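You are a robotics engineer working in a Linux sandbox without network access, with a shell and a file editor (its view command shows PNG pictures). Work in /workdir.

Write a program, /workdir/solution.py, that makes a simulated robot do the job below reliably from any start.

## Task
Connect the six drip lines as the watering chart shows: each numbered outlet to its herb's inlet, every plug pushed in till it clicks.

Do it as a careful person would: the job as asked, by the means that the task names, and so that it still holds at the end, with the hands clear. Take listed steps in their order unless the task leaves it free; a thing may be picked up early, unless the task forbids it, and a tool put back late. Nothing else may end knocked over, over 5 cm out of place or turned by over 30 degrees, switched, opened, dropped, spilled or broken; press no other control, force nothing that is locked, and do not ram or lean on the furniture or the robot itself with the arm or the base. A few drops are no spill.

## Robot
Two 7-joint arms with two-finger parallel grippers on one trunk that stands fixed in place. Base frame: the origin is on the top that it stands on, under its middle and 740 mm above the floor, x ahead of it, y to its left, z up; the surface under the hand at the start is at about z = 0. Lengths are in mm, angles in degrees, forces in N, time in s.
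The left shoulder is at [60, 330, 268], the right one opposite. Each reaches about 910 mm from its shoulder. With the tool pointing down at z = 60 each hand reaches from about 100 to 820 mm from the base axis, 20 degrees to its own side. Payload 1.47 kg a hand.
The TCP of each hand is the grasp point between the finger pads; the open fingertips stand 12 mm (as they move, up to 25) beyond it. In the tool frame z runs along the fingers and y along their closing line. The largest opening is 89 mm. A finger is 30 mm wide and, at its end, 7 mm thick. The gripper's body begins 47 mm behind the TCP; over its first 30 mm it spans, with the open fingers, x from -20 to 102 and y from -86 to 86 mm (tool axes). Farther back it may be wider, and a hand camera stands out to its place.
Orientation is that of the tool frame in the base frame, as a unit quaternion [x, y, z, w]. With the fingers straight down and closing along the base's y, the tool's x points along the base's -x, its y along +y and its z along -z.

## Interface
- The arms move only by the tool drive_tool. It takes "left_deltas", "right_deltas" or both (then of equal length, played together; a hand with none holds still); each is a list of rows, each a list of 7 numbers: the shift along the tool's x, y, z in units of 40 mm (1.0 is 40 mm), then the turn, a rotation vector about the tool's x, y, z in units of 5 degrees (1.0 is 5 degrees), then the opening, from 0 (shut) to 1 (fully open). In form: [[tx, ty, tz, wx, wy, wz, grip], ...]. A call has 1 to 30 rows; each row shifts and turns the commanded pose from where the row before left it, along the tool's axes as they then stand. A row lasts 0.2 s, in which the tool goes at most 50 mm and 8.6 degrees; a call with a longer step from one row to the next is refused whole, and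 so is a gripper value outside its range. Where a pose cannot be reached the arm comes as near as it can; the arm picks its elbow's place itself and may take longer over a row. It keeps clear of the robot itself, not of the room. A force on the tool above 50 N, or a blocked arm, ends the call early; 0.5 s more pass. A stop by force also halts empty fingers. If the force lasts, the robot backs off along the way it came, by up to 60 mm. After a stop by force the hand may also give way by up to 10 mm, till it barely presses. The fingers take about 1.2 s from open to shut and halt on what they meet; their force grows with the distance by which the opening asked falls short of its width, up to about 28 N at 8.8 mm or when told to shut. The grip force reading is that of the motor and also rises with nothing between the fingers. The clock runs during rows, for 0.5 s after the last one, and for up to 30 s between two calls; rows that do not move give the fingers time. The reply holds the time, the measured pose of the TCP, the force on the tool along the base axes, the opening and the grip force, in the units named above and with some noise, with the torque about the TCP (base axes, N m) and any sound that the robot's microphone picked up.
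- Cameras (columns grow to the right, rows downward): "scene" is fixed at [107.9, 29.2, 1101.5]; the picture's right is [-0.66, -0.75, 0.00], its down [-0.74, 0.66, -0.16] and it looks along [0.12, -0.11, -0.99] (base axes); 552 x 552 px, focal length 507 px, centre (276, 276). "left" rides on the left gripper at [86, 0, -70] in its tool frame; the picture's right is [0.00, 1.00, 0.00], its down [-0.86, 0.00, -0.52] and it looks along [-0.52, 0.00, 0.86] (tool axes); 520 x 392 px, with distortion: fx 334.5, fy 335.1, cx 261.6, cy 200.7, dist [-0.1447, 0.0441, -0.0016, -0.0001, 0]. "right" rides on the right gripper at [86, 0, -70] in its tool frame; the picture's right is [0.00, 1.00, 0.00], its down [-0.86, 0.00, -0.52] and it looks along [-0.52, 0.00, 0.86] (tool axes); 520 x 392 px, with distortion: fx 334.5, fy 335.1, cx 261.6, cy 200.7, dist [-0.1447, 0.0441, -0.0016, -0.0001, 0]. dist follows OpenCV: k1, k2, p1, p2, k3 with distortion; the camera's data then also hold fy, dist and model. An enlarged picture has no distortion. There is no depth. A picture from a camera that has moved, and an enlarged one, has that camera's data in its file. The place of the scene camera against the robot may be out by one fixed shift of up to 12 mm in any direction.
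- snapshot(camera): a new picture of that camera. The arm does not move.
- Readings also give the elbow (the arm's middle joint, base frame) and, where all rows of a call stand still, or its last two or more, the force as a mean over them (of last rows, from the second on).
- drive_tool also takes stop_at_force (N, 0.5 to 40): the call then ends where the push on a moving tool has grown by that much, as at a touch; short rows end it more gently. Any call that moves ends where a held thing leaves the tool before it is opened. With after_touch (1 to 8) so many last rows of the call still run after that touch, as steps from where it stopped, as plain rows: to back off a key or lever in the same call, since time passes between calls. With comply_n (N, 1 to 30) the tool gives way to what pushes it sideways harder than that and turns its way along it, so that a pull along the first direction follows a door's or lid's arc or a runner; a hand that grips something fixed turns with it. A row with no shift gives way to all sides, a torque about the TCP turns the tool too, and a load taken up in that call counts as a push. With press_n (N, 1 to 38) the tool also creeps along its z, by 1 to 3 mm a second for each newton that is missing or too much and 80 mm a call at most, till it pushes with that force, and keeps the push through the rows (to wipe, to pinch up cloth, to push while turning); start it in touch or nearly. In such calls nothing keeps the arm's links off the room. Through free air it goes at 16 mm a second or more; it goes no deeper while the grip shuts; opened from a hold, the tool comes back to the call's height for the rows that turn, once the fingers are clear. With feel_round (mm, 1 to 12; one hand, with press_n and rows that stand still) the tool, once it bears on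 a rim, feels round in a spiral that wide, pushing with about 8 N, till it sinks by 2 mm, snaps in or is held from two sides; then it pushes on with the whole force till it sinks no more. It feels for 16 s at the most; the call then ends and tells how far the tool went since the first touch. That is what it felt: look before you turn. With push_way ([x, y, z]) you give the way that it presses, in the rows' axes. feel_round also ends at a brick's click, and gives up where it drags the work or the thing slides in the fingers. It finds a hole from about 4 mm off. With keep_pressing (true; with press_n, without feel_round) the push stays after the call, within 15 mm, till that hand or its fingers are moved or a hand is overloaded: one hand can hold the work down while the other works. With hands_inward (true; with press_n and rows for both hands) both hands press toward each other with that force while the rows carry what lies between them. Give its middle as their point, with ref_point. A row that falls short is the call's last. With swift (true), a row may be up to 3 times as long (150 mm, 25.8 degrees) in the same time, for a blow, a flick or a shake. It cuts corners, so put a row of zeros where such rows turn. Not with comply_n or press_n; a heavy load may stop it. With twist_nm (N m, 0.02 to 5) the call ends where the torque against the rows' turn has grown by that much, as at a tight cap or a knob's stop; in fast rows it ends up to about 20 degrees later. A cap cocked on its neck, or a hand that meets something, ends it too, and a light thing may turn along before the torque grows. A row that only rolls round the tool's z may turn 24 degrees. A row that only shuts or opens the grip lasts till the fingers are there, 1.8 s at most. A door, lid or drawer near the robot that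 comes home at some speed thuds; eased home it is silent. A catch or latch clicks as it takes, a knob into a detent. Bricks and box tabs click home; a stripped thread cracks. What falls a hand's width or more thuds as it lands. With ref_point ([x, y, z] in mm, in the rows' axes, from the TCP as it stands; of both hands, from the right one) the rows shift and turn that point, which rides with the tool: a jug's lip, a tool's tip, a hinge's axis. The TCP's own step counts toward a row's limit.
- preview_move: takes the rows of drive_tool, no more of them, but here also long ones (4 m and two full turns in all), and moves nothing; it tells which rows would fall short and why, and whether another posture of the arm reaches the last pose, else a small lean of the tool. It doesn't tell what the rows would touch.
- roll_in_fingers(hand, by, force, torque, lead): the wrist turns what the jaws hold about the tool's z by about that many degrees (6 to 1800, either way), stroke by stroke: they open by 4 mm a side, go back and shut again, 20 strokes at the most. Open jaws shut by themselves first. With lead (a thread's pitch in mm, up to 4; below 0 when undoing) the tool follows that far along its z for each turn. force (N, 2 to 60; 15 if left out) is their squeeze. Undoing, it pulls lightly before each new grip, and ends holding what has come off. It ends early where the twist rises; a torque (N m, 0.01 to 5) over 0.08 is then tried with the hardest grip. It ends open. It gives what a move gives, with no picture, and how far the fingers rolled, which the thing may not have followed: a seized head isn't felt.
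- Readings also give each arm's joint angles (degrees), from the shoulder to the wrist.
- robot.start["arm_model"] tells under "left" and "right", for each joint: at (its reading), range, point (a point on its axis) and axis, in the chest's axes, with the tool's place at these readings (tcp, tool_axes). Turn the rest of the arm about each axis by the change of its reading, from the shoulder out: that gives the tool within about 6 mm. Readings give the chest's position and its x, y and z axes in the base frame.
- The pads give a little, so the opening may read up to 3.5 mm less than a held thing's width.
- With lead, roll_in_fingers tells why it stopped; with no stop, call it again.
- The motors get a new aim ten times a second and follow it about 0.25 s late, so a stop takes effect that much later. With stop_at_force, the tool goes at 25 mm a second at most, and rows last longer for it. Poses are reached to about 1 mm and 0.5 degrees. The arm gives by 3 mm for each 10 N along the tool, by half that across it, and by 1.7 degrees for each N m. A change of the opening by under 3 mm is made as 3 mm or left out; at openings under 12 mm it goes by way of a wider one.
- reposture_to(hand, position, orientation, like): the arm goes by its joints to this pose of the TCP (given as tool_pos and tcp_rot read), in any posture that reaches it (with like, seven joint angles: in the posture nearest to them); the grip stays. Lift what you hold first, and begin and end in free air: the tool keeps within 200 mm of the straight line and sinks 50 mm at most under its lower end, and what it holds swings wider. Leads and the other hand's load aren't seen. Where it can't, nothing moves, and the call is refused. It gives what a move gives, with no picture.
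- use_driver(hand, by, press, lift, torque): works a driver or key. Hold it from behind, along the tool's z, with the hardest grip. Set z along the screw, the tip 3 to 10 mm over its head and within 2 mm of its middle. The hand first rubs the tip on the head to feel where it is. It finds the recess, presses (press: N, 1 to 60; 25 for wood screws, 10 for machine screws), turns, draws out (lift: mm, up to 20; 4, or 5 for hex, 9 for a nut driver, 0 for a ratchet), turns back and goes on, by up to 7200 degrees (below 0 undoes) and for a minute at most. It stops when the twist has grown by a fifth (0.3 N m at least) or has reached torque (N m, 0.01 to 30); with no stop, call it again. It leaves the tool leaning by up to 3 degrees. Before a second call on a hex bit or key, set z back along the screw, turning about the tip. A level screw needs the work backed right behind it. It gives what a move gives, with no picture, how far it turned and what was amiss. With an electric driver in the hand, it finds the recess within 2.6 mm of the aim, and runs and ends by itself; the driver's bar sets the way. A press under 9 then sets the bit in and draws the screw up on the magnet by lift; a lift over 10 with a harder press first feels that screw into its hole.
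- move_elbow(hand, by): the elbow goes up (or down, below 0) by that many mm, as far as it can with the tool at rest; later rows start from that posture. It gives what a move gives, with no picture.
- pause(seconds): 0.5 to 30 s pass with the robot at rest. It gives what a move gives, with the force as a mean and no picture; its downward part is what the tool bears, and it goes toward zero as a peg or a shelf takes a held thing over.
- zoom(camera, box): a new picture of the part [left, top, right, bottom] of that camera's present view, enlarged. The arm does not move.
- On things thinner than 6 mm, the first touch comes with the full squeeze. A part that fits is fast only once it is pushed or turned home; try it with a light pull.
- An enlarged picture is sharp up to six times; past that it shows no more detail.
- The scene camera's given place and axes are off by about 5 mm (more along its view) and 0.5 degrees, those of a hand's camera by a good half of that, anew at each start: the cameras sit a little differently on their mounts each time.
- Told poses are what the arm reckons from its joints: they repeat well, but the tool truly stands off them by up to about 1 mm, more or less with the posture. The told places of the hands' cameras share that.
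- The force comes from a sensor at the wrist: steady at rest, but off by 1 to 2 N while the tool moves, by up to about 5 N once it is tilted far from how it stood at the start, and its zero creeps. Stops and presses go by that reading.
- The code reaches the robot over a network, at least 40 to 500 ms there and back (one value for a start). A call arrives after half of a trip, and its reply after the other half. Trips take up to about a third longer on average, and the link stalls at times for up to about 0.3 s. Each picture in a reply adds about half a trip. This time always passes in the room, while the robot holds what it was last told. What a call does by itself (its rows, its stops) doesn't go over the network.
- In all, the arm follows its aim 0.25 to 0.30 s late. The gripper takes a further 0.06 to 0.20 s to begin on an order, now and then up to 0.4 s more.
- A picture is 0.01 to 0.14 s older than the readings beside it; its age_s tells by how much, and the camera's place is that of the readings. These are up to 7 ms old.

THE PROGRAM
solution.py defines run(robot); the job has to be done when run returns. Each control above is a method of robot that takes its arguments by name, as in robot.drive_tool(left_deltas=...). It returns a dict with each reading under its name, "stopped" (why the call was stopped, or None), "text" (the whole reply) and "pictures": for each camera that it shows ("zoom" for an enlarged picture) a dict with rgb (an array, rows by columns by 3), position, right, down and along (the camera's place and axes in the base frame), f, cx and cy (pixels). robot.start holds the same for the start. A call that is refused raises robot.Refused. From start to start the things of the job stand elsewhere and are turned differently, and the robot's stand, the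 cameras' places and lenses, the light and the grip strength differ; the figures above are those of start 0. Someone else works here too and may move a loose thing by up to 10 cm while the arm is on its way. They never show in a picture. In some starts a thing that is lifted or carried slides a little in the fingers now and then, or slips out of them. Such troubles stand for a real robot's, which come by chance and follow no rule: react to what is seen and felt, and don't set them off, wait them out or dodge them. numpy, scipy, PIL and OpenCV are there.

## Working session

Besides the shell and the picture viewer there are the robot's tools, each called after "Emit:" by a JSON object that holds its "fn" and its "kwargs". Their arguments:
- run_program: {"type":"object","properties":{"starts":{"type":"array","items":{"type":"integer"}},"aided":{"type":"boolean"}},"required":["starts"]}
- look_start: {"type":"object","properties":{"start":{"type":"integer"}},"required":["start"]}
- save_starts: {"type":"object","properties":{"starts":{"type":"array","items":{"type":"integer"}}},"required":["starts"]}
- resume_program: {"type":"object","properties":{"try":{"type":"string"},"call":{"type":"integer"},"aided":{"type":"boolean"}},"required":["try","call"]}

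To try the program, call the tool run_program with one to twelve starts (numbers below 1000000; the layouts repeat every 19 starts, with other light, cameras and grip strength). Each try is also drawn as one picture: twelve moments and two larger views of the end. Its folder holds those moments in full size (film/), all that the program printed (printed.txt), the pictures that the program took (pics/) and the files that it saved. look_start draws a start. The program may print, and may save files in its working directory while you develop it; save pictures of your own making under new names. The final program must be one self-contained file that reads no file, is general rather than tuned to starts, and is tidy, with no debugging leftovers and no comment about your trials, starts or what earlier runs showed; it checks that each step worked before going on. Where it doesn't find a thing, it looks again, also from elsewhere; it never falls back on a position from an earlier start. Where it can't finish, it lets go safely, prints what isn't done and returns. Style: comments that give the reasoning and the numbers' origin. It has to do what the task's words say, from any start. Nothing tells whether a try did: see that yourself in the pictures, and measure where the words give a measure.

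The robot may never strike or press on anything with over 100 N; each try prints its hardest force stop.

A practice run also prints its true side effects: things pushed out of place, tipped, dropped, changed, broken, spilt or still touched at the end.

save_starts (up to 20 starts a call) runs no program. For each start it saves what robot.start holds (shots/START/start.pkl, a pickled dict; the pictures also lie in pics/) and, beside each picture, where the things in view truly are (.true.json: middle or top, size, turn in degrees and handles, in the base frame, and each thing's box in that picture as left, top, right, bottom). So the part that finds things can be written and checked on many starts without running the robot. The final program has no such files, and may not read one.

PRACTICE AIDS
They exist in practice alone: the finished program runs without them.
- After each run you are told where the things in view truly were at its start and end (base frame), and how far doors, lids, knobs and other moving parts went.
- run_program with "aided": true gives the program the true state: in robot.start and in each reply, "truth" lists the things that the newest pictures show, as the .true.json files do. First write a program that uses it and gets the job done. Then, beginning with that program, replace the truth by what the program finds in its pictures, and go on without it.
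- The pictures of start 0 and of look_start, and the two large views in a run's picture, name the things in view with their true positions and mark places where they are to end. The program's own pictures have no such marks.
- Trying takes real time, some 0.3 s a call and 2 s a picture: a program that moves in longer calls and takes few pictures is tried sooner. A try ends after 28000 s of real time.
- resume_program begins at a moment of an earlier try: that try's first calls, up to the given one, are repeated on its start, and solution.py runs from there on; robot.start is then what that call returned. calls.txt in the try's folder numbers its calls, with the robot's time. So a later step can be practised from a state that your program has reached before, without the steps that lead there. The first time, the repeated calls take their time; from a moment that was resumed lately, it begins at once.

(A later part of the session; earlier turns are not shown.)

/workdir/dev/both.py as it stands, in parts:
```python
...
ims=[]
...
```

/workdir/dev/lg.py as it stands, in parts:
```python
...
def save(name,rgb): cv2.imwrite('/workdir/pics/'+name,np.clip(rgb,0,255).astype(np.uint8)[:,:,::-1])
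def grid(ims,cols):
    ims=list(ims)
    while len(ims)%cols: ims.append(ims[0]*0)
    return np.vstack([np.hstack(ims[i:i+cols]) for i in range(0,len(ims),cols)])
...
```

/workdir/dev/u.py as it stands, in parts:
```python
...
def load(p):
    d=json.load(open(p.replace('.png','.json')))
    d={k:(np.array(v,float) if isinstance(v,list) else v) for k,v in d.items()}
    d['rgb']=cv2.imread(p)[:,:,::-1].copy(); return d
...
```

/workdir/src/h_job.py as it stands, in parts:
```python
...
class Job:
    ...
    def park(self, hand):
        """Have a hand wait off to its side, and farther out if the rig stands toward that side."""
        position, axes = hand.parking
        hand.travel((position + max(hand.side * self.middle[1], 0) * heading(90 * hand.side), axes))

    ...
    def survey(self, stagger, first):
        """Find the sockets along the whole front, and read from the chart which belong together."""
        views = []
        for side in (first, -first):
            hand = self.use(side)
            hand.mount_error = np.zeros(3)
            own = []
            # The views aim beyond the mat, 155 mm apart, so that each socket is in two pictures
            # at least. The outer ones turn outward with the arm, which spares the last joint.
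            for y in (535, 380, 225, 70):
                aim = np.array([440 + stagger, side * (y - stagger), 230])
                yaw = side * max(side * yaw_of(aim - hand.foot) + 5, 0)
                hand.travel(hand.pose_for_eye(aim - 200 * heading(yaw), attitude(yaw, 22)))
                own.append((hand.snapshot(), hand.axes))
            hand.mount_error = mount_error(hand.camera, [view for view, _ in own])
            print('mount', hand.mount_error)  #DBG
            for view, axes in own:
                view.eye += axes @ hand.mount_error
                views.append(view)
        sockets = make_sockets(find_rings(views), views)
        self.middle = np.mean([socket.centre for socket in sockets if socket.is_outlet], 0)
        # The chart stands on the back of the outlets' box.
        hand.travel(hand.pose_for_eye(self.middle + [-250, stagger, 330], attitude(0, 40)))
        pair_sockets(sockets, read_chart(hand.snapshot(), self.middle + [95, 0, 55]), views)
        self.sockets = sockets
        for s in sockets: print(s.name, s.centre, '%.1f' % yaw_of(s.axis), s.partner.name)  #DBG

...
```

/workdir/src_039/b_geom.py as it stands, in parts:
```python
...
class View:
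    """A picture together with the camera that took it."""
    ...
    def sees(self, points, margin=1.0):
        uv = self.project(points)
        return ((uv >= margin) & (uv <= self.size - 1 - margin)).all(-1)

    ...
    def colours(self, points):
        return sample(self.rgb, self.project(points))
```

Emit:
{"fn": "run_program", "kwargs": {"starts": [139,140,141,142,143,144,145,146,147,148,149,150], "aided": false}}

```text
start 139: the program ran to its end; ended at 1249 s after 776 calls; force stops 0; side effects: none; picture: runs/040_start139/film.png
truly, at the start (base frame, mm): red drip line middle [205.0, 5.0, 5.0]; red plug middle [205.0, 312.0, 9.0], turned -113.0 degrees; red plug middle [205.0, -302.0, 9.0], turned -46.0 degrees; blue drip line middle [228.0, 92.0, 5.0]; blue plug middle [236.0, 399.0, 9.0], turned -141.0 degrees; blue plug middle [220.0, -215.0, 9.0], turned -97.0 degrees; yellow drip line middle [266.0, -12.0, 5.0]; yellow plug middle [279.0, 295.0, 9.0], turned -43.0 degrees; yellow plug middle [254.0, -319.0, 9.0], turned -112.0 degrees; green drip line middle [301.0, 66.0, 5.0]; green plug middle [306.0, 373.0, 9.0], turned -77.0 degrees; green plug middle [296.0, -241.0, 9.0], turned -79.0 degrees; orange drip line middle [330.0, -5.0, 5.0]; orange plug middle [321.0, 302.0, 9.0], turned -39.0 degrees; orange plug middle [340.0, -312.0, 9.0], turned -108.0 degrees; white drip line middle [359.0, 62.0, 5.0]
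truly, at the end (base frame, mm): red drip line middle [292.0, 188.0, 21.0]; red plug middle [428.0, 330.0, 42.0], turned 84.0 degrees; red plug middle [428.0, 130.0, 42.0], turned 42.0 degrees; blue drip line middle [321.0, -79.0, 24.0]; blue plug middle [428.0, -50.0, 42.0], turned 112.0 degrees; blue plug middle [428.0, -250.0, 42.0], turned -179.0 degrees; yellow drip line middle [306.0, 219.0, 22.0]; yellow plug middle [428.0, 430.0, 42.0], turned 23.0 degrees; yellow plug middle [428.0, 58.0, 42.0], turned 89.0 degrees; green drip line middle [335.0, -110.0, 20.0]; green plug middle [428.0, 22.0, 42.0], turned -21.0 degrees; green plug middle [428.0, -350.0, 42.0], turned -91.0 degrees; orange drip line middle [329.0, 33.0, 22.0]; orange plug middle [428.0, 230.0, 42.0], turned -89.0 degrees; orange plug middle [428.0, -14.0, 42.0], turned 93.0 degrees; white drip line middle [350.0, -20.0, 18.0]
Trying again: the fingers find no room at the green plug.
All six lines are connected as the chart shows.

start 140: the program ran to its end; ended at 1367 s after 697 calls; force stops 0; side effects: none; picture: runs/040_start140/film.png
truly, at the start (base frame, mm): red drip line middle [205.0, 20.0, 5.0]; red plug middle [203.0, 327.0, 9.0], turned -98.0 degrees; red plug middle [206.0, -287.0, 9.0], turned -46.0 degrees; blue drip line middle [219.0, 92.0, 5.0]; blue plug middle [215.0, 399.0, 9.0], turned -133.0 degrees; blue plug middle [222.0, -215.0, 9.0], turned -97.0 degrees; yellow drip line middle [260.0, 4.0, 5.0]; yellow plug middle [260.0, 311.0, 9.0], turned -41.0 degrees; yellow plug middle [260.0, -303.0, 9.0], turned -110.0 degrees; green drip line middle [278.0, 87.0, 5.0]; green plug middle [272.0, 394.0, 9.0], turned -75.0 degrees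; green plug middle [285.0, -220.0, 9.0], turned -77.0 degrees; orange drip line middle [336.0, -6.0, 8.0]; orange plug middle [329.0, 299.0, 10.0], turned 5.0 degrees; orange plug middle [350.0, -312.0, 9.0], turned -168.0 degrees; white drip line middle [339.0, 53.0, 5.0]
truly, at the end (base frame, mm): red drip line middle [297.0, 238.0, 19.0]; red plug middle [428.0, 430.0, 42.0], turned -2.0 degrees; red plug middle [428.0, 58.0, 42.0], turned 131.0 degrees; blue drip line middle [295.0, 177.0, 23.0]; blue plug middle [428.0, 330.0, 42.0], turned -87.0 degrees; blue plug middle [428.0, 130.0, 42.0], turned -12.0 degrees; yellow drip line middle [322.0, -122.0, 20.0]; yellow plug middle [428.0, 22.0, 42.0], turned 87.0 degrees; yellow plug middle [428.0, -350.0, 42.0], turned 146.0 degrees; green drip line middle [331.0, -74.0, 31.0]; green plug middle [428.0, -50.0, 42.0], turned 89.0 degrees; green plug middle [428.0, -250.0, 43.0], turned -94.0 degrees; orange drip line middle [316.0, 38.0, 24.0]; orange plug middle [428.0, 230.0, 42.0], turned -90.0 degrees; orange plug middle [428.0, -14.0, 42.0], turned -89.0 degrees; white drip line middle [338.0, 47.0, 24.0]
Trying again: the fingers find no room at the green plug.
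Trying again: the fingers find no room at the green plug.
All six lines are connected as the chart shows.

start 141: the program ran to its end; ended at 2324 s after 1349 calls; force stops 0; side effects: none; picture: runs/040_start141/film.png
truly, at the start (base frame, mm): red drip line middle [213.0, -107.0, 5.0]; red plug middle [206.0, 200.0, 9.0], turned -104.0 degrees; red plug middle [219.0, -414.0, 9.0], turned -44.0 degrees; blue drip line middle [243.0, -25.0, 5.0]; blue plug middle [240.0, 282.0, 9.0], turned -136.0 degrees; blue plug middle [246.0, -333.0, 9.0], turned -100.0 degrees; yellow drip line middle [276.0, -93.0, 5.0]; yellow plug middle [278.0, 215.0, 9.0], turned -44.0 degrees; yellow plug middle [273.0, -400.0, 9.0], turned -112.0 degrees; green drip line middle [318.0, -14.0, 5.0]; green plug middle [319.0, 293.0, 9.0], turned -77.0 degrees; green plug middle [317.0, -321.0, 9.0], turned -78.0 degrees; orange drip line middle [332.0, -85.0, 5.0]; orange plug middle [334.0, 222.0, 9.0], turned -41.0 degrees; orange plug middle [330.0, -392.0, 9.0], turned -110.0 degrees; white drip line middle [370.0, -25.0, 5.0]
truly, at the end (base frame, mm): red drip line middle [278.0, -229.0, 18.0]; red plug middle [428.0, -150.0, 42.0], turned -41.0 degrees; red plug middle [428.0, -350.0, 42.0], turned -105.0 degrees; blue drip line middle [350.0, -203.0, 27.0]; blue plug middle [428.0, -78.0, 42.0], turned 104.0 degrees; blue plug middle [428.0, -449.0, 42.0], turned -112.0 degrees; yellow drip line middle [345.0, 57.0, 20.0]; yellow plug middle [425.0, 230.0, 41.0], turned 87.0 degrees; yellow plug middle [428.0, 30.0, 42.0], turned 81.0 degrees; green drip line middle [316.0, -86.0, 21.0]; green plug middle [428.0, -6.0, 41.0], turned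 85.0 degrees; green plug middle [428.0, -250.0, 42.0], turned 138.0 degrees; orange drip line middle [313.0, -24.0, 21.0]; orange plug middle [428.0, 129.0, 42.0], turned 92.0 degrees; orange plug middle [428.0, -114.0, 42.0], turned 95.0 degrees; white drip line middle [326.0, -8.0, 20.0]
lies on the row's line, as far along as the tool got.
Trying again: the fingers fit nowhere round the white line.
Trying again: stopped in row 2 (left hand): the force on the tool changed by as much as was asked; the commanded pose now lies on the row's line, as far along as the tool got.
Trying again: the fingers fit nowhere round the white line.
Trying again: stopped in row 2 (left hand): the force on the tool changed by as much as was asked; the commanded pose now lies on the row's line, as far along as the tool got.
Trying again: stopped in row 2 (left hand): the force on the tool changed by as much as was asked; the commanded pose now lies on the row's line, as far along as the tool got.
Trying again: the fingers fit nowhere round the white line.
Trying again: stopped in row 2 (left hand): the force on the tool changed by as much as was asked; the commanded pose now lies on the row's line, as far along as the tool got.
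Trying again: the fingers fit nowhere round the white line.
Trying again: stopped in row 2 (left hand): the force on the tool changed by as much as was asked; the commanded pose now lies on the row's line, as far along as the tool got.
Trying again: stopped in row 2 (left hand): the force on the tool changed by as much as was asked; the commanded pose now lies on the row's line, as far along as the tool got.
Trying again: the fingers fit nowhere round the white line.
Trying again: the fingers came down on a plug.
Trying again: the fingers fit nowhere round the white line.
Trying again: stopped in row 2 (left hand): the force on the tool changed by as much as was asked; the commanded pose now lies on the row's line, as far along as the tool got.
Trying again: the fingers fit nowhere round the white line.
Trying again: stopped in row 2 (left hand): the force on the tool changed by as much as was asked; the commanded pose now lies on the row's line, as far along as the tool got.
Trying again: stopped in row 2 (left hand): the force on the tool changed by as much as was asked; the commanded pose now lies on the row's line, as far along as the tool got.
Trying again: the fingers fit nowhere round the white line.
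Trying again: the fingers came down on a plug.
Trying again: the fingers fit nowhere round the white line.
Trying again: stopped in row 2 (left hand): the force on the tool changed by as much as was asked; the commanded pose now lies on the row's line, as far along as the tool got.
Not done: no plug is home in inlet 1 from the left.

start 142: the program ran to its end; ended at 1073 s after 592 calls; force stops 0; side effects: none; picture: runs/040_start142/film.png
truly, at the start (base frame, mm): red drip line middle [212.0, -153.0, 5.0]; red plug middle [198.0, 154.0, 9.0], turned -108.0 degrees; red plug middle [215.0, -460.0, 9.0], turned -51.0 degrees; blue drip line middle [225.0, -76.0, 5.0]; blue plug middle [218.0, 231.0, 9.0], turned -132.0 degrees; blue plug middle [231.0, -383.0, 9.0], turned -94.0 degrees; yellow drip line middle [281.0, -139.0, 5.0]; yellow plug middle [285.0, 168.0, 9.0], turned -48.0 degrees; yellow plug middle [278.0, -446.0, 9.0], turned 165.0 degrees; green drip line middle [293.0, -66.0, 5.0]; green plug middle [295.0, 241.0, 9.0], turned -39.0 degrees; green plug middle [289.0, -373.0, 9.0], turned -18.0 degrees; orange drip line middle [321.0, -143.0, 5.0]; orange plug middle [323.0, 164.0, 9.0], turned -40.0 degrees; orange plug middle [319.0, -450.0, 9.0], turned -110.0 degrees; white drip line middle [368.0, -73.0, 5.0]
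truly, at the end (base frame, mm): red drip line middle [315.0, 11.0, 24.0]; red plug middle [428.0, 180.0, 42.0], turned 91.0 degrees; red plug middle [428.0, -20.0, 42.0], turned 86.0 degrees; blue drip line middle [318.0, -227.0, 22.0]; blue plug middle [428.0, -200.0, 42.0], turned 97.0 degrees; blue plug middle [428.0, -400.0, 42.0], turned 89.0 degrees; yellow drip line middle [316.0, 57.0, 21.0]; yellow plug middle [428.0, 280.0, 42.0], turned -43.0 degrees; yellow plug middle [428.0, -92.0, 42.0], turned 116.0 degrees; green drip line middle [341.0, -258.0, 22.0]; green plug middle [428.0, -128.0, 42.0], turned 84.0 degrees; green plug middle [426.0, -499.0, 42.0], turned -93.0 degrees; orange drip line middle [328.0, -115.0, 17.0]; orange plug middle [428.0, 80.0, 42.0], turned -89.0 degrees; orange plug middle [428.0, -164.0, 42.0], turned 180.0 degrees; white drip line middle [356.0, -182.0, 16.0]
All six lines are connected as the chart shows.

start 143: the program ran to its end; ended at 1222 s after 735 calls; force stops 0; side effects: none; picture: runs/040_start143/film.png
truly, at the start (base frame, mm): red drip line middle [208.0, -142.0, 5.0]; red plug middle [213.0, 165.0, 9.0], turned -99.0 degrees; red plug middle [203.0, -449.0, 9.0], turned -47.0 degrees; blue drip line middle [231.0, -68.0, 5.0]; blue plug middle [224.0, 239.0, 9.0], turned -132.0 degrees; blue plug middle [237.0, -375.0, 9.0], turned -96.0 degrees; yellow drip line middle [273.0, -160.0, 5.0]; yellow plug middle [271.0, 147.0, 9.0], turned -41.0 degrees; yellow plug middle [274.0, -467.0, 9.0], turned -109.0 degrees; green drip line middle [292.0, -84.0, 5.0]; green plug middle [292.0, 224.0, 9.0], turned -76.0 degrees; green plug middle [292.0, -391.0, 9.0], turned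 -78.0 degrees; orange drip line middle [328.0, -87.0, 5.0]; orange plug middle [330.0, 220.0, 9.0], turned -41.0 degrees; orange plug middle [327.0, -394.0, 9.0], turned -114.0 degrees; white drip line middle [370.0, -75.0, 5.0]
truly, at the end (base frame, mm): red drip line middle [305.0, 72.0, 19.0]; red plug middle [428.0, 280.0, 42.0], turned 76.0 degrees; red plug middle [428.0, -92.0, 42.0], turned -85.0 degrees; blue drip line middle [311.0, 17.0, 23.0]; blue plug middle [428.0, 180.0, 42.0], turned 90.0 degrees; blue plug middle [428.0, -20.0, 42.0], turned 54.0 degrees; yellow drip line middle [308.0, -101.0, 17.0]; yellow plug middle [428.0, 80.0, 42.0], turned -88.0 degrees; yellow plug middle [428.0, -164.0, 42.0], turned -125.0 degrees; green drip line middle [316.0, -224.0, 23.0]; green plug middle [428.0, -200.0, 42.0], turned 61.0 degrees; green plug middle [428.0, -399.0, 42.0], turned -174.0 degrees; orange drip line middle [373.0, -250.0, 21.0]; orange plug middle [428.0, -128.0, 42.0], turned 76.0 degrees; orange plug middle [428.0, -499.0, 41.0], turned 89.0 degrees; white drip line middle [364.0, -184.0, 17.0]
All six lines are connected as the chart shows.

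start 144: the program ran to its end; ended at 1189 s after 698 calls; force stops 0; side effects: none; picture: runs/040_start144/film.png
truly, at the start (base frame, mm): red drip line middle [205.0, 5.0, 5.0]; red plug middle [205.0, -302.0, 9.0], turned -46.0 degrees; blue drip line middle [227.0, 83.0, 5.0]; blue plug middle [232.0, -224.0, 9.0], turned -95.0 degrees; yellow drip line middle [273.0, -1.0, 5.0]; yellow plug middle [284.0, -308.0, 9.0], turned -108.0 degrees; green drip line middle [308.0, 87.0, 5.0]; green plug middle [303.0, -220.0, 9.0], turned -79.0 degrees; orange drip line middle [347.0, -2.0, 5.0]; orange plug middle [343.0, 305.0, 9.0], turned -40.0 degrees; orange plug middle [350.0, -309.0, 9.0], turned -109.0 degrees; white drip line middle [364.0, 82.0, 5.0]; white plug middle [363.0, 389.0, 9.0], turned -76.0 degrees; white plug middle [366.0, -225.0, 9.0], turned -77.0 degrees
truly, at the end (base frame, mm): red drip line middle [276.0, 243.0, 20.0]; red plug middle [428.0, 330.0, 42.0], turned -18.0 degrees; red plug middle [428.0, 130.0, 42.0], turned 152.0 degrees; blue drip line middle [291.0, -110.0, 23.0]; blue plug middle [428.0, -50.0, 42.0], turned -136.0 degrees; blue plug middle [428.0, -250.0, 42.0], turned -94.0 degrees; yellow drip line middle [312.0, 209.0, 21.0]; yellow plug middle [428.0, 430.0, 42.0], turned -89.0 degrees; yellow plug middle [428.0, 58.0, 42.0], turned -4.0 degrees; green drip line middle [346.0, -105.0, 27.0]; green plug middle [428.0, 22.0, 42.0], turned 80.0 degrees; green plug middle [428.0, -349.0, 42.0], turned -91.0 degrees; orange drip line middle [343.0, 38.0, 25.0]; orange plug middle [428.0, 230.0, 42.0], turned -90.0 degrees; orange plug middle [428.0, -14.0, 42.0], turned 173.0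 degrees; white drip line middle [312.0, 25.0, 19.0]
All six lines are connected as the chart shows.

start 145: the program ran to its end; ended at 1139 s after 630 calls; force stops 0; side effects: none; picture: runs/040_start145/film.png
truly, at the start (base frame, mm): red drip line middle [217.0, -108.0, 5.0]; red plug middle [197.0, 198.0, 9.0], turned -105.0 degrees; red plug middle [232.0, -415.0, 9.0], turned -32.0 degrees; blue drip line middle [239.0, -3.0, 7.0]; blue plug middle [210.0, 300.0, 9.0], turned -123.0 degrees; blue plug middle [347.0, -280.0, 9.0], turned -50.0 degrees; yellow drip line middle [261.0, -69.0, 5.0]; yellow plug middle [251.0, 238.0, 9.0], turned -43.0 degrees; yellow plug middle [271.0, -376.0, 9.0], turned -103.0 degrees; green drip line middle [299.0, -23.0, 5.0]; green plug middle [295.0, 284.0, 9.0], turned -72.0 degrees; green plug middle [295.0, -330.0, 9.0], turned -74.0 degrees; orange drip line middle [323.0, -102.0, 5.0]; orange plug middle [342.0, 205.0, 9.0], turned -50.0 degrees; orange plug middle [304.0, -408.0, 9.0], turned -93.0 degrees; white drip line middle [367.0, -25.0, 5.0]
truly, at the end (base frame, mm): red drip line middle [278.0, -227.0, 18.0]; red plug middle [428.0, -150.0, 42.0], turned 62.0 degrees; red plug middle [428.0, -350.0, 42.0], turned -94.0 degrees; blue drip line middle [281.0, 33.0, 20.0]; blue plug middle [428.0, 130.0, 42.0], turned 0.0 degrees; blue plug middle [428.0, -114.0, 42.0], turned 97.0 degrees; yellow drip line middle [314.0, 62.0, 26.0]; yellow plug middle [428.0, 230.0, 42.0], turned -83.0 degrees; yellow plug middle [428.0, 30.0, 42.0], turned -2.0 degrees; green drip line middle [342.0, -208.0, 28.0]; green plug middle [428.0, -78.0, 42.0], turned 91.0 degrees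; green plug middle [428.0, -450.0, 42.0], turned -90.0 degrees; orange drip line middle [338.0, 92.0, 19.0]; orange plug middle [428.0, 329.0, 42.0], turned 71.0 degrees; orange plug middle [428.0, -42.0, 42.0], turned 132.0 degrees; white drip line middle [352.0, -132.0, 22.0]
Trying again: the fingers find no room at the orange plug.
All six lines are connected as the chart shows.

start 146: the program ran to its end; ended at 1334 s after 811 calls; force stops 0; side effects: none; picture: runs/040_start146/film.png
truly, at the start (base frame, mm): red drip line middle [205.0, 5.0, 5.0]; red plug middle [205.0, 312.0, 9.0], turned -113.0 degrees; red plug middle [205.0, -302.0, 9.0], turned -46.0 degrees; blue drip line middle [257.0, 89.0, 5.0]; blue plug middle [266.0, 396.0, 9.0], turned -133.0 degrees; blue plug middle [248.0, -218.0, 9.0], turned -102.0 degrees; yellow drip line middle [278.0, -1.0, 5.0]; yellow plug middle [290.0, 305.0, 9.0], turned -50.0 degrees; yellow plug middle [283.0, -308.0, 9.0], turned -103.0 degrees; green drip line middle [318.0, 87.0, 5.0]; green plug middle [317.0, 394.0, 9.0], turned -59.0 degrees; green plug middle [319.0, -220.0, 9.0], turned -74.0 degrees; orange drip line middle [337.0, 9.0, 5.0]; orange plug middle [329.0, 316.0, 9.0], turned -40.0 degrees; orange plug middle [345.0, -298.0, 9.0], turned -111.0 degrees; white drip line middle [357.0, 83.0, 5.0]
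truly, at the end (base frame, mm): red drip line middle [275.0, 241.0, 19.0]; red plug middle [428.0, 330.0, 42.0], turned 90.0 degrees; red plug middle [428.0, 130.0, 42.0], turned 110.0 degrees; blue drip line middle [296.0, -98.0, 21.0]; blue plug middle [428.0, -50.0, 42.0], turned -113.0 degrees; blue plug middle [428.0, -250.0, 42.0], turned -93.0 degrees; yellow drip line middle [333.0, 198.0, 23.0]; yellow plug middle [428.0, 430.0, 42.0], turned 50.0 degrees; yellow plug middle [428.0, 58.0, 42.0], turned 12.0 degrees; green drip line middle [329.0, -115.0, 23.0]; green plug middle [428.0, 22.0, 42.0], turned 6.0 degrees; green plug middle [428.0, -350.0, 42.0], turned -91.0 degrees; orange drip line middle [320.0, 38.0, 20.0]; orange plug middle [428.0, 230.0, 42.0], turned -89.0 degrees; orange plug middle [428.0, -14.0, 42.0], turned 132.0 degrees; white drip line middle [303.0, -70.0, 20.0]
Trying again: the fingers find no room at the yellow plug.
All six lines are connected as the chart shows.

start 147: the program ran to its end; ended at 1032 s after 610 calls; force stops 0; side effects: none; picture: runs/040_start147/film.png
truly, at the start (base frame, mm): red drip line middle [212.0, -94.0, 5.0]; red plug middle [205.0, 214.0, 9.0], turned -104.0 degrees; red plug middle [219.0, -401.0, 9.0], turned -41.0 degrees; blue drip line middle [232.0, -11.0, 5.0]; blue plug middle [242.0, 296.0, 9.0], turned -134.0 degrees; blue plug middle [225.0, -318.0, 9.0], turned -99.0 degrees; yellow drip line middle [270.0, -108.0, 5.0]; yellow plug middle [263.0, 199.0, 9.0], turned -39.0 degrees; yellow plug middle [277.0, -415.0, 9.0], turned -114.0 degrees; green drip line middle [309.0, -18.0, 5.0]; green plug middle [301.0, 289.0, 9.0], turned -79.0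 degrees; green plug middle [317.0, -325.0, 9.0], turned -72.0 degrees; orange drip line middle [333.0, -109.0, 5.0]; orange plug middle [328.0, 198.0, 9.0], turned -41.0 degrees; orange plug middle [337.0, -416.0, 9.0], turned -112.0 degrees; white drip line middle [362.0, -37.0, 5.0]
truly, at the end (base frame, mm): red drip line middle [296.0, 105.0, 21.0]; red plug middle [428.0, 230.0, 42.0], turned 88.0 degrees; red plug middle [428.0, 30.0, 42.0], turned 53.0 degrees; blue drip line middle [286.0, -223.0, 19.0]; blue plug middle [428.0, -150.0, 42.0], turned 132.0 degrees; blue plug middle [428.0, -350.0, 42.0], turned 89.0 degrees; yellow drip line middle [308.0, 119.0, 19.0]; yellow plug middle [428.0, 330.0, 42.0], turned -89.0 degrees; yellow plug middle [428.0, -42.0, 42.0], turned -4.0 degrees; green drip line middle [340.0, -210.0, 23.0]; green plug middle [428.0, -78.0, 42.0], turned -24.0 degrees; green plug middle [428.0, -449.0, 42.0], turned -91.0 degrees; orange drip line middle [340.0, -78.0, 25.0]; orange plug middle [428.0, 129.0, 42.0], turned -88.0 degrees; orange plug middle [428.0, -114.0, 42.0], turned -146.0 degrees; white drip line middle [345.0, -139.0, 18.0]
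All six lines are connected as the chart shows.

start 148: the program ran to its end; ended at 1426 s after 727 calls; force stops 0; side effects: none; picture: runs/040_start148/film.png
truly, at the start (base frame, mm): red drip line middle [205.0, 24.0, 5.0]; red plug middle [204.0, 331.0, 9.0], turned -107.0 degrees; red plug middle [205.0, -284.0, 9.0], turned 87.0 degrees; blue drip line middle [238.0, 75.0, 5.0]; blue plug middle [238.0, 382.0, 9.0], turned -136.0 degrees; blue plug middle [238.0, -232.0, 9.0], turned -38.0 degrees; yellow drip line middle [279.0, -12.0, 5.0]; yellow plug middle [270.0, 294.0, 9.0], turned -43.0 degrees; yellow plug middle [300.0, -318.0, 9.0], turned -75.0 degrees; green drip line middle [291.0, 51.0, 7.0]; green plug middle [298.0, 355.0, 9.0], turned -69.0 degrees; green plug middle [206.0, -234.0, 17.0], turned 116.0 degrees; orange drip line middle [347.0, -5.0, 5.0]; orange plug middle [334.0, 302.0, 9.0], turned 67.0 degrees; orange plug middle [362.0, -312.0, 9.0], turned -90.0 degrees; white drip line middle [359.0, 67.0, 7.0]
truly, at the end (base frame, mm): red drip line middle [297.0, 236.0, 21.0]; red plug middle [428.0, 430.0, 42.0], turned 91.0 degrees; red plug middle [428.0, 58.0, 42.0], turned 135.0 degrees; blue drip line middle [290.0, 183.0, 20.0]; blue plug middle [428.0, 330.0, 42.0], turned -89.0 degrees; blue plug middle [428.0, 130.0, 42.0], turned -131.0 degrees; yellow drip line middle [312.0, 50.0, 21.0]; yellow plug middle [428.0, 230.0, 42.0], turned -90.0 degrees; yellow plug middle [428.0, -15.0, 42.0], turned 7.0 degrees; green drip line middle [332.0, -72.0, 26.0]; green plug middle [428.0, -50.0, 42.0], turned 35.0 degrees; green plug middle [428.0, -250.0, 42.0], turned -90.0 degrees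; orange drip line middle [329.0, -173.0, 18.0]; orange plug middle [428.0, 22.0, 42.0], turned -8.0 degrees; orange plug middle [428.0, -350.0, 42.0], turned -86.0 degrees; white drip line middle [332.0, -73.0, 18.0]
Trying again: the fingers find no room at the orange plug.
Trying again: the fingers find no room at the orange plug.
All six lines are connected as the chart shows.

start 149: the program ran to its end; ended at 1518 s after 908 calls; force stops 0; side effects: none; picture: runs/040_start149/film.png
truly, at the start (base frame, mm): red drip line middle [203.0, -107.0, 5.0]; red plug middle [201.0, 200.0, 9.0], turned -105.0 degrees; red plug middle [204.0, -414.0, 9.0], turned -52.0 degrees; blue drip line middle [228.0, -25.0, 5.0]; blue plug middle [221.0, 283.0, 9.0], turned -137.0 degrees; blue plug middle [235.0, -332.0, 9.0], turned -60.0 degrees; yellow drip line middle [279.0, -98.0, 5.0]; yellow plug middle [274.0, 208.0, 9.0], turned -42.0 degrees; yellow plug middle [308.0, -402.0, 9.0], turned -85.0 degrees; green drip line middle [279.0, -6.0, 7.0]; green plug middle [285.0, 298.0, 9.0], turned -29.0 degrees; green plug middle [192.0, -290.0, 9.0], turned -122.0 degrees; orange drip line middle [326.0, -99.0, 5.0]; orange plug middle [319.0, 208.0, 9.0], turned -60.0 degrees; orange plug middle [332.0, -406.0, 9.0], turned -102.0 degrees; white drip line middle [350.0, -22.0, 5.0]
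truly, at the end (base frame, mm): red drip line middle [298.0, 134.0, 20.0]; red plug middle [428.0, 330.0, 42.0], turned -18.0 degrees; red plug middle [428.0, -42.0, 42.0], turned -176.0 degrees; blue drip line middle [284.0, 106.0, 19.0]; blue plug middle [428.0, 230.0, 42.0], turned 2.0 degrees; blue plug middle [428.0, 30.0, 42.0], turned -114.0 degrees; yellow drip line middle [305.0, -42.0, 18.0]; yellow plug middle [428.0, 130.0, 42.0], turned -4.0 degrees; yellow plug middle [428.0, -114.0, 42.0], turned 63.0 degrees; green drip line middle [308.0, -182.0, 23.0]; green plug middle [428.0, -150.0, 42.0], turned 120.0 degrees; green plug middle [428.0, -350.0, 42.0], turned -91.0 degrees; orange drip line middle [386.0, -192.0, 40.0]; orange plug middle [428.0, -78.0, 42.0], turned 105.0 degrees; orange plug middle [428.0, -449.0, 42.0], turned 87.0 degrees; white drip line middle [352.0, -106.0, 25.0]
Trying again: the left arm cannot take the orange plug where it has to go.
Trying again: the right arm fell short.
Trying again: stopped in row 12 (right hand): the force on the tool changed by as much as was asked; the commanded pose now lies on the row's line, as far along as the tool got.
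Trying again: stopped in row 11 (right hand): the force on the tool changed by as much as was asked; the commanded pose now lies on the row's line, as far along as the tool got.
Trying again: stopped in row 7 (right hand): the force on the tool changed by as much as was asked; the commanded pose now lies on the row's line, as far along as the tool got.
Trying again: stopped in row 7 (right hand): the force on the tool changed by as much as was asked; the commanded pose now lies on the row's line, as far along as the tool got.
All six lines are connected as the chart shows.

start 150: the program ran to its end; ended at 930 s after 569 calls; force stops 0; side effects: none; picture: runs/040_start150/film.png
truly, at the start (base frame, mm): red drip line middle [203.0, -53.0, 5.0]; red plug middle [203.0, 254.0, 9.0], turned -105.0 degrees; red plug middle [204.0, -360.0, 9.0], turned -45.0 degrees; blue drip line middle [239.0, -23.0, 5.0]; blue plug middle [238.0, 284.0, 9.0], turned -136.0 degrees; blue plug middle [239.0, -330.0, 9.0], turned -100.0 degrees; yellow drip line middle [268.0, -108.0, 5.0]; yellow plug middle [269.0, 199.0, 9.0], turned -44.0 degrees; yellow plug middle [268.0, -415.0, 9.0], turned -112.0 degrees; green drip line middle [323.0, -28.0, 5.0]; green plug middle [330.0, 279.0, 9.0], turned -74.0 degrees; green plug middle [315.0, -335.0, 9.0], turned -75.0 degrees; orange drip line middle [351.0, -111.0, 5.0]; orange plug middle [340.0, 196.0, 9.0], turned -40.0 degrees; orange plug middle [364.0, -418.0, 9.0], turned -157.0 degrees; white drip line middle [370.0, -25.0, 5.0]
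truly, at the end (base frame, mm): red drip line middle [279.0, 141.0, 20.0]; red plug middle [428.0, 230.0, 42.0], turned -91.0 degrees; red plug middle [428.0, 30.0, 42.0], turned -95.0 degrees; blue drip line middle [316.0, -188.0, 28.0]; blue plug middle [428.0, -150.0, 42.0], turned 139.0 degrees; blue plug middle [428.0, -350.0, 42.0], turned 67.0 degrees; yellow drip line middle [359.0, 77.0, 28.0]; yellow plug middle [428.0, 329.0, 42.0], turned -89.0 degrees; yellow plug middle [428.0, -43.0, 42.0], turned -76.0 degrees; green drip line middle [355.0, -220.0, 24.0]; green plug middle [428.0, -78.0, 42.0], turned 74.0 degrees; green plug middle [427.0, -449.0, 42.0], turned 68.0 degrees; orange drip line middle [359.0, -53.0, 21.0]; orange plug middle [428.0, 130.0, 42.0], turned -91.0 degrees; orange plug middle [428.0, -114.0, 42.0], turned 98.0 degrees; white drip line middle [324.0, -74.0, 18.0]
All six lines are connected as the chart shows.
```

```bash
cd /workdir; cut -c1-110 runs/040_start141/printed.txt | head -24; cat dev/near.py; ls runs/040_start141 runs/040_start141/film; ls runs/040_start141/pics | head -5; ls runs/040_start141/pics | wc -l; sed -n 100,104p runs/040_start141/calls.txt | cut -c1-400
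```

```text
Trying again: the white plug sits badly in the fingers.
Trying again: the fingers do not fit round the white line.
Trying again: stopped in row 2 (left hand): the force on the tool changed by as much as was asked; the command
Trying again: stopped in row 2 (left hand): the force on the tool changed by as much as was asked; the command
Trying again: the fingers fit nowhere round the white line.
Trying again: stopped in row 2 (right hand): the force on the tool changed by as much as was asked; the comman
Trying again: the fingers fit nowhere round the white line.
Trying again: the fingers missed the white plug.
Trying again: the fingers fit nowhere round the white line.
Trying again: stopped in row 2 (left hand): the force on the tool changed by as much as was asked; the command
Trying again: stopped in row 2 (left hand): the force on the tool changed by as much as was asked; the command
Trying again: the fingers fit nowhere round the white line.
Trying again: stopped in row 2 (left hand): the force on the tool changed by as much as was asked; the command
Trying again: the fingers fit nowhere round the white line.
Trying again: stopped in row 2 (left hand): the force on the tool changed by as much as was asked; the command
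Trying again: the fingers fit nowhere round the white line.
Trying again: stopped in row 2 (left hand): the force on the tool changed by as much as was asked; the command
Trying again: stopped in row 2 (left hand): the force on the tool changed by as much as was asked; the command
Trying again: the fingers fit nowhere round the white line.
Trying again: stopped in row 2 (left hand): the force on the tool changed by as much as was asked; the command
Trying again: the fingers fit nowhere round the white line.
Trying again: stopped in row 2 (left hand): the force on the tool changed by as much as was asked; the command
Trying again: stopped in row 2 (left hand): the force on the tool changed by as much as was asked; the command
Trying again: the fingers fit nowhere round the white line.
# dev/near.py RUN x y z [maxdist] [half] : crops round a point from all pictures of an unrecorded run that see it from near by
exec(open('/workdir/dev/lg.py').read())
import json
run=sys.argv[1]; P=np.array(sys.argv[2:5],float); D=float(sys.argv[5]) if len(sys.argv)>5 else 260; H=float(sys.argv[6]) if len(sys.argv)>6 else 30
ims=[]
for f in sorted(glob.glob(f'/workdir/runs/{run}/pics/*_zoom.json'),key=lambda f:int(os.path.basename(f).split('_')[0])):
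    d=json.load(open(f)); d=d.get('camera',d) if isinstance(d.get('camera'),dict) else d
    d['rgb']=cv2.imread(f[:-4]+'png')[:,:,::-1]; v=View(d); r=np.linalg.norm(P-v.eye)
    if r<D and v.sees(P,20):
        u=v.project(P); s=H*v.focal[0]/r/160
        im=cv2.warpAffine(v.rgb,np.array([[s,0,u[0]-160*s],[0,s,u[1]-160*s]]),(320,320),flags=cv2.WARP_INVERSE_MAP|cv2.INTER_CUBIC)
        im=np.ascontiguousarray(im[::-1,::-1]); cv2.putText(im,os.path.basename(f)[:-10],(3,14),0,0.5,(255,0,255),1); ims.append(im)
print(len(ims)); save('a.png',grid(ims[-12:],4))
runs/040_start141:
calls.txt
film
film.png
pics
printed.txt
solution.py

runs/040_start141/film:
00_0s.png
01_53s.png
02_118s.png
03_223s.png
04_353s.png
05_562s.png
06_809s.png
07_997s.png
08_1229s.png
09_1599s.png
10_1967s.png
11_2324s.png
000_left.json
000_left.png
000_right.json
000_right.png
000_scene.json
868
100 202.7 s drive_tool
101 202.8 s zoom
102 204.1 s drive_tool
103 206.0 s drive_tool
104 207.1 s drive_tool
```

View /workdir/runs/040_start141/film.png

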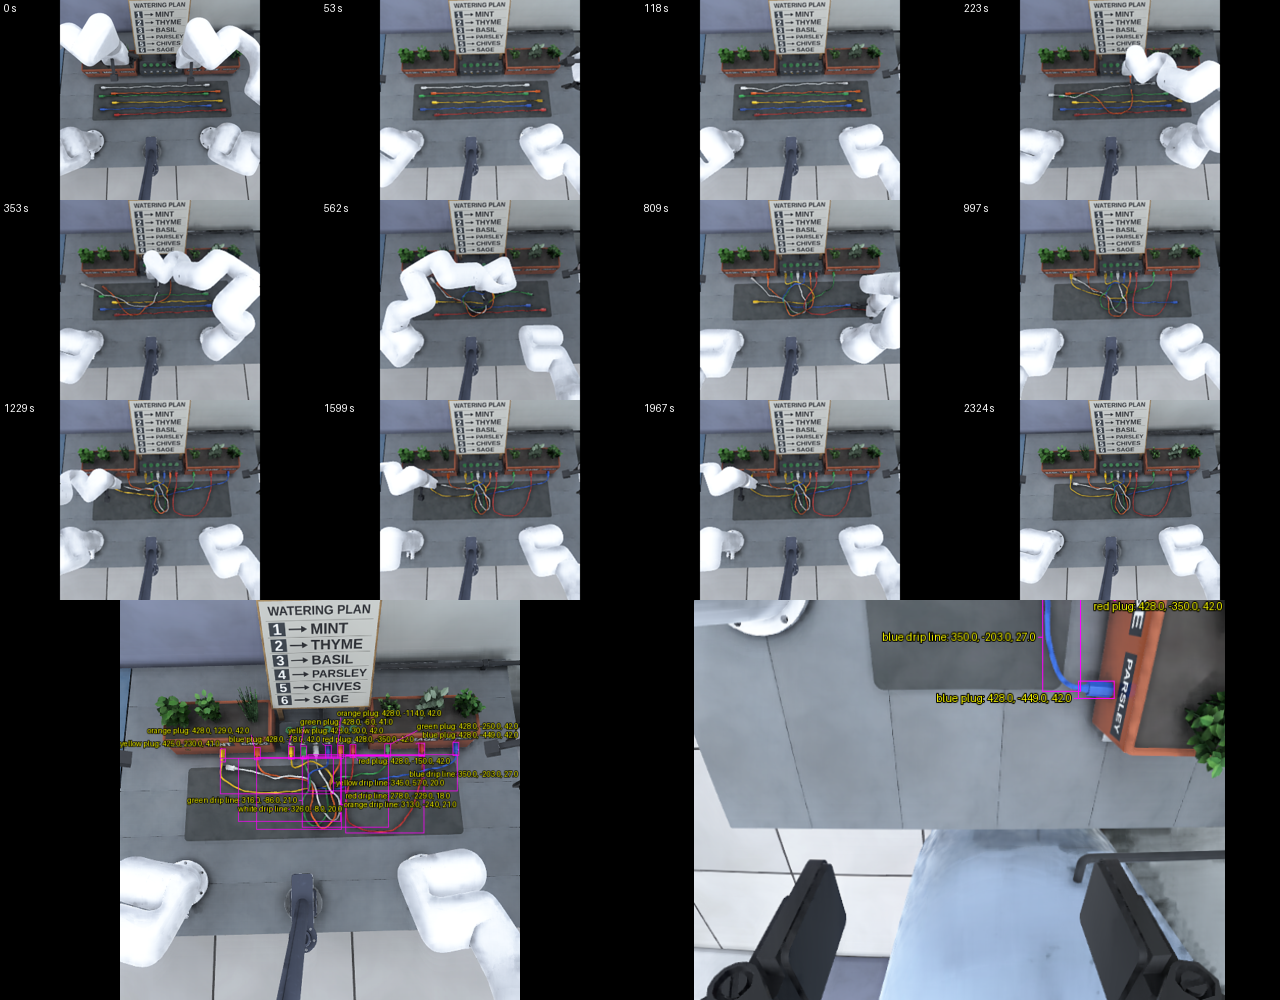

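```bash
cd /workdir; cat dev/lg.py; cat dev/both.py; cat dev/opts.py; cat > dev/ov.py <<'E'
# dev/ov.py RUN cols from to [y0 y1]: plan views of the mat from an unrecorded run's overview pictures
exec(open('/workdir/dev/lg.py').read())
import json
run=sys.argv[1]; cols,a,b=map(int,sys.argv[2:5]); y0,y1=map(int,sys.argv[5:7]) if len(sys.argv)>5 else (500,-560)
calls=[l.split() for l in open(f'/workdir/runs/{run}/calls.txt') if l[0].isdigit()]
shots=[c for c in calls if c[3] in('zoom','snapshot')]
F=sorted(glob.glob(f'/workdir/runs/{run}/pics/*_zoom.json'),key=lambda f:int(os.path.basename(f).split('_')[0]))
groups=[];last=-9
for f in F:
    d=json.load(open(f)); d=d.get('camera',d) if isinstance(d.get('camera'),dict) else d; n=int(os.path.basename(f).split('_')[0])
    if d['position'][2]>470:
        if n-last>1 or len(groups[-1])==4: groups.append([])
        groups[-1].append((n,f,d)); last=n
x,y=np.meshgrid(np.arange(470,150,-1.),np.arange(y0,y1,-1.),indexing='ij'); P=np.stack([x,y,0*x+9],-1); ims=[]
for k,g in list(enumerate(groups))[a:b]:
    im=np.zeros(P.shape,np.float32)
    for n,f,d in g:
        d['rgb']=cv2.imread(f[:-4]+'png')[:,:,::-1]; v=View(d); m=v.sees(P); im[m]=v.colours(P)[m]
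    c=shots[g[0][0]-1]; cv2.putText(im,f'{k} call {c[0]} t{c[1]}',(3,310),0,0.6,(255,0,255),2); ims.append(im)
print(len(groups)); save('a.png',grid(ims,cols))
E
python3 dev/ov.py 040_start141 2 0 12 460 -480
```

```text
import pickle, glob, cv2, numpy as np, sys, os
np.set_printoptions(precision=1, suppress=True, linewidth=200)
for _f in sorted(glob.glob('/workdir/src/*.py')): exec(compile(open(_f).read(),_f,'exec'))
def getlog(run):
    return pickle.load(open(glob.glob(f'/workdir/runs/{run}')[0]+'/log.pkl','rb'))
def pic(entry):
    p=dict(list(entry[2]['pictures'].values())[0]); p['rgb']=cv2.imdecode(p['rgb'],1); return p
def save(name,rgb): cv2.imwrite('/workdir/pics/'+name,np.clip(rgb,0,255).astype(np.uint8)[:,:,::-1])
def grid(ims,cols):
    ims=list(ims)
    while len(ims)%cols: ims.append(ims[0]*0)
    return np.vstack([np.hstack(ims[i:i+cols]) for i in range(0,len(ims),cols)])
def state_before(L,i):
    while 'left_tool_pos' not in L[i][2]: i-=1
    return L[i][2]
def draw_plug(view,plug,im=None,col=(255,0,255),S=1):
    im=cv2.resize(view.rgb,None,fx=S,fy=S,interpolation=cv2.INTER_CUBIC) if im is None else im
    c,n=prism(np.array([[*plug.centre,plug.yaw,plug.pitch,plug.roll]])); uv=(view.project(c[0])+0.5)*S-0.5
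    L=lambda a,b: cv2.line(im,tuple(int(round(v)) for v in a),tuple(int(round(v)) for v in b),col,1)
    for k in range(6):
        if n[0,k]@(view.eye-c[0,0,k])>0:
            L(uv[0,k],uv[1,k]); L(uv[0,(k+1)%6],uv[1,(k+1)%6]); L(uv[1,k],uv[1,(k+1)%6])
        L(uv[0,k],uv[0,(k+1)%6])
    L((view.project(plug.centre+13*plug.axis)+.5)*S-.5,(view.project(plug.tip)+.5)*S-.5)
    return im
def plan_img(P):
    cols=dict(red=(255,0,0),orange=(255,128,0),yellow=(255,255,0),green=(0,200,0),blue=(0,80,255),white=(255,255,255))
    im=sum(P.masks[c][...,None]*np.float32(cols[c]) for c in cols)+40*P.seen[...,None]
    return np.ascontiguousarray(im,np.float32)
def middle(v,z=9):
    d=v.axes@np.r_[(v.size/2-v.centre)/v.focal,1]; return v.eye+d*(z-v.eye[2])/d[2]
# dev/both.py cols RUN:call ... : both sides' plans as of that call
import pickle,sys,glob,cv2,numpy as np
ims=[]
for a in sys.argv[2:]:
    r,c=a.split(':'); P=pickle.load(open(f'/workdir/runs/{r}/plans.pkl','rb'))
    h=[]
    for s in (1,-1):
        i,_,_,j=[p for p in P if p[1]==s and p[0]<=int(c)][-1]
        im=np.transpose(cv2.imdecode(j,1),(1,0,2))[::-1,::-1,::-1][:330,:620]; h.append(im[:,80:590] if s>0 else im[:,30:540])
    im=cv2.resize(np.hstack(h),None,fx=.66,fy=.66,interpolation=cv2.INTER_AREA); cv2.putText(im,a,(3,im.shape[0]-5),0,0.5,(255,0,255),1); ims.append(im)
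cols=int(sys.argv[1])
while len(ims)%cols: ims.append(ims[0]*0)
cv2.imwrite('/workdir/pics/a.png',np.vstack([np.hstack(ims[i:i+cols]) for i in range(0,len(ims),cols)]))
# dev/opts.py RUN:call : list options by cost
exec(open('/workdir/dev/replay.py').read())
_p=print
for a in sys.argv[1:]:
    run,calls=a.split(':'); calls=sorted(map(int,calls.split(',')))
    for kind,job,i,_,l in replay(run):
        if kind=='step' and calls and i>=calls[0]:
            calls.pop(0); _p('==',run,i,l)
            _p([ (s.name[:8],s.colour) for s in job.sockets if s.colour])
            options=[]
            for side, plugs in job.loose.items():
                _p(side,[short(p) for p in plugs])
                for plug in plugs:
                    burden = job.plans[side].burden(plug, plugs)
                    if burden: _p('  burden',short(burden),'on',short(plug))
                    for order, socket in job.sockets_for(plug):
                        options += [(order + 45 * bool(burden) + cost, step,'n') for cost, step in job.steps_for(plug, socket, side)]
                        if burden:
                            options += [(order + cost, step,'b') for cost, step in job.steps_to_clear(burden, side)]
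                    if job.off_middle(plug.centre) < TANGLE:
                        options += [(c,s,'t') for c,s in job.steps_to_clear(plug, side)]
            seen=set()
            for c,s,k in sorted(options,key=lambda o:o[0]):
                key=(id(s.plug),s.action)
                if key in seen: continue
                seen.add(key); _p('   %.0f'%c,k,s.action,short(s.plug),s.socket.name[:8],s.grip)
                if len(seen)>6: break
            if not calls: break
144
```

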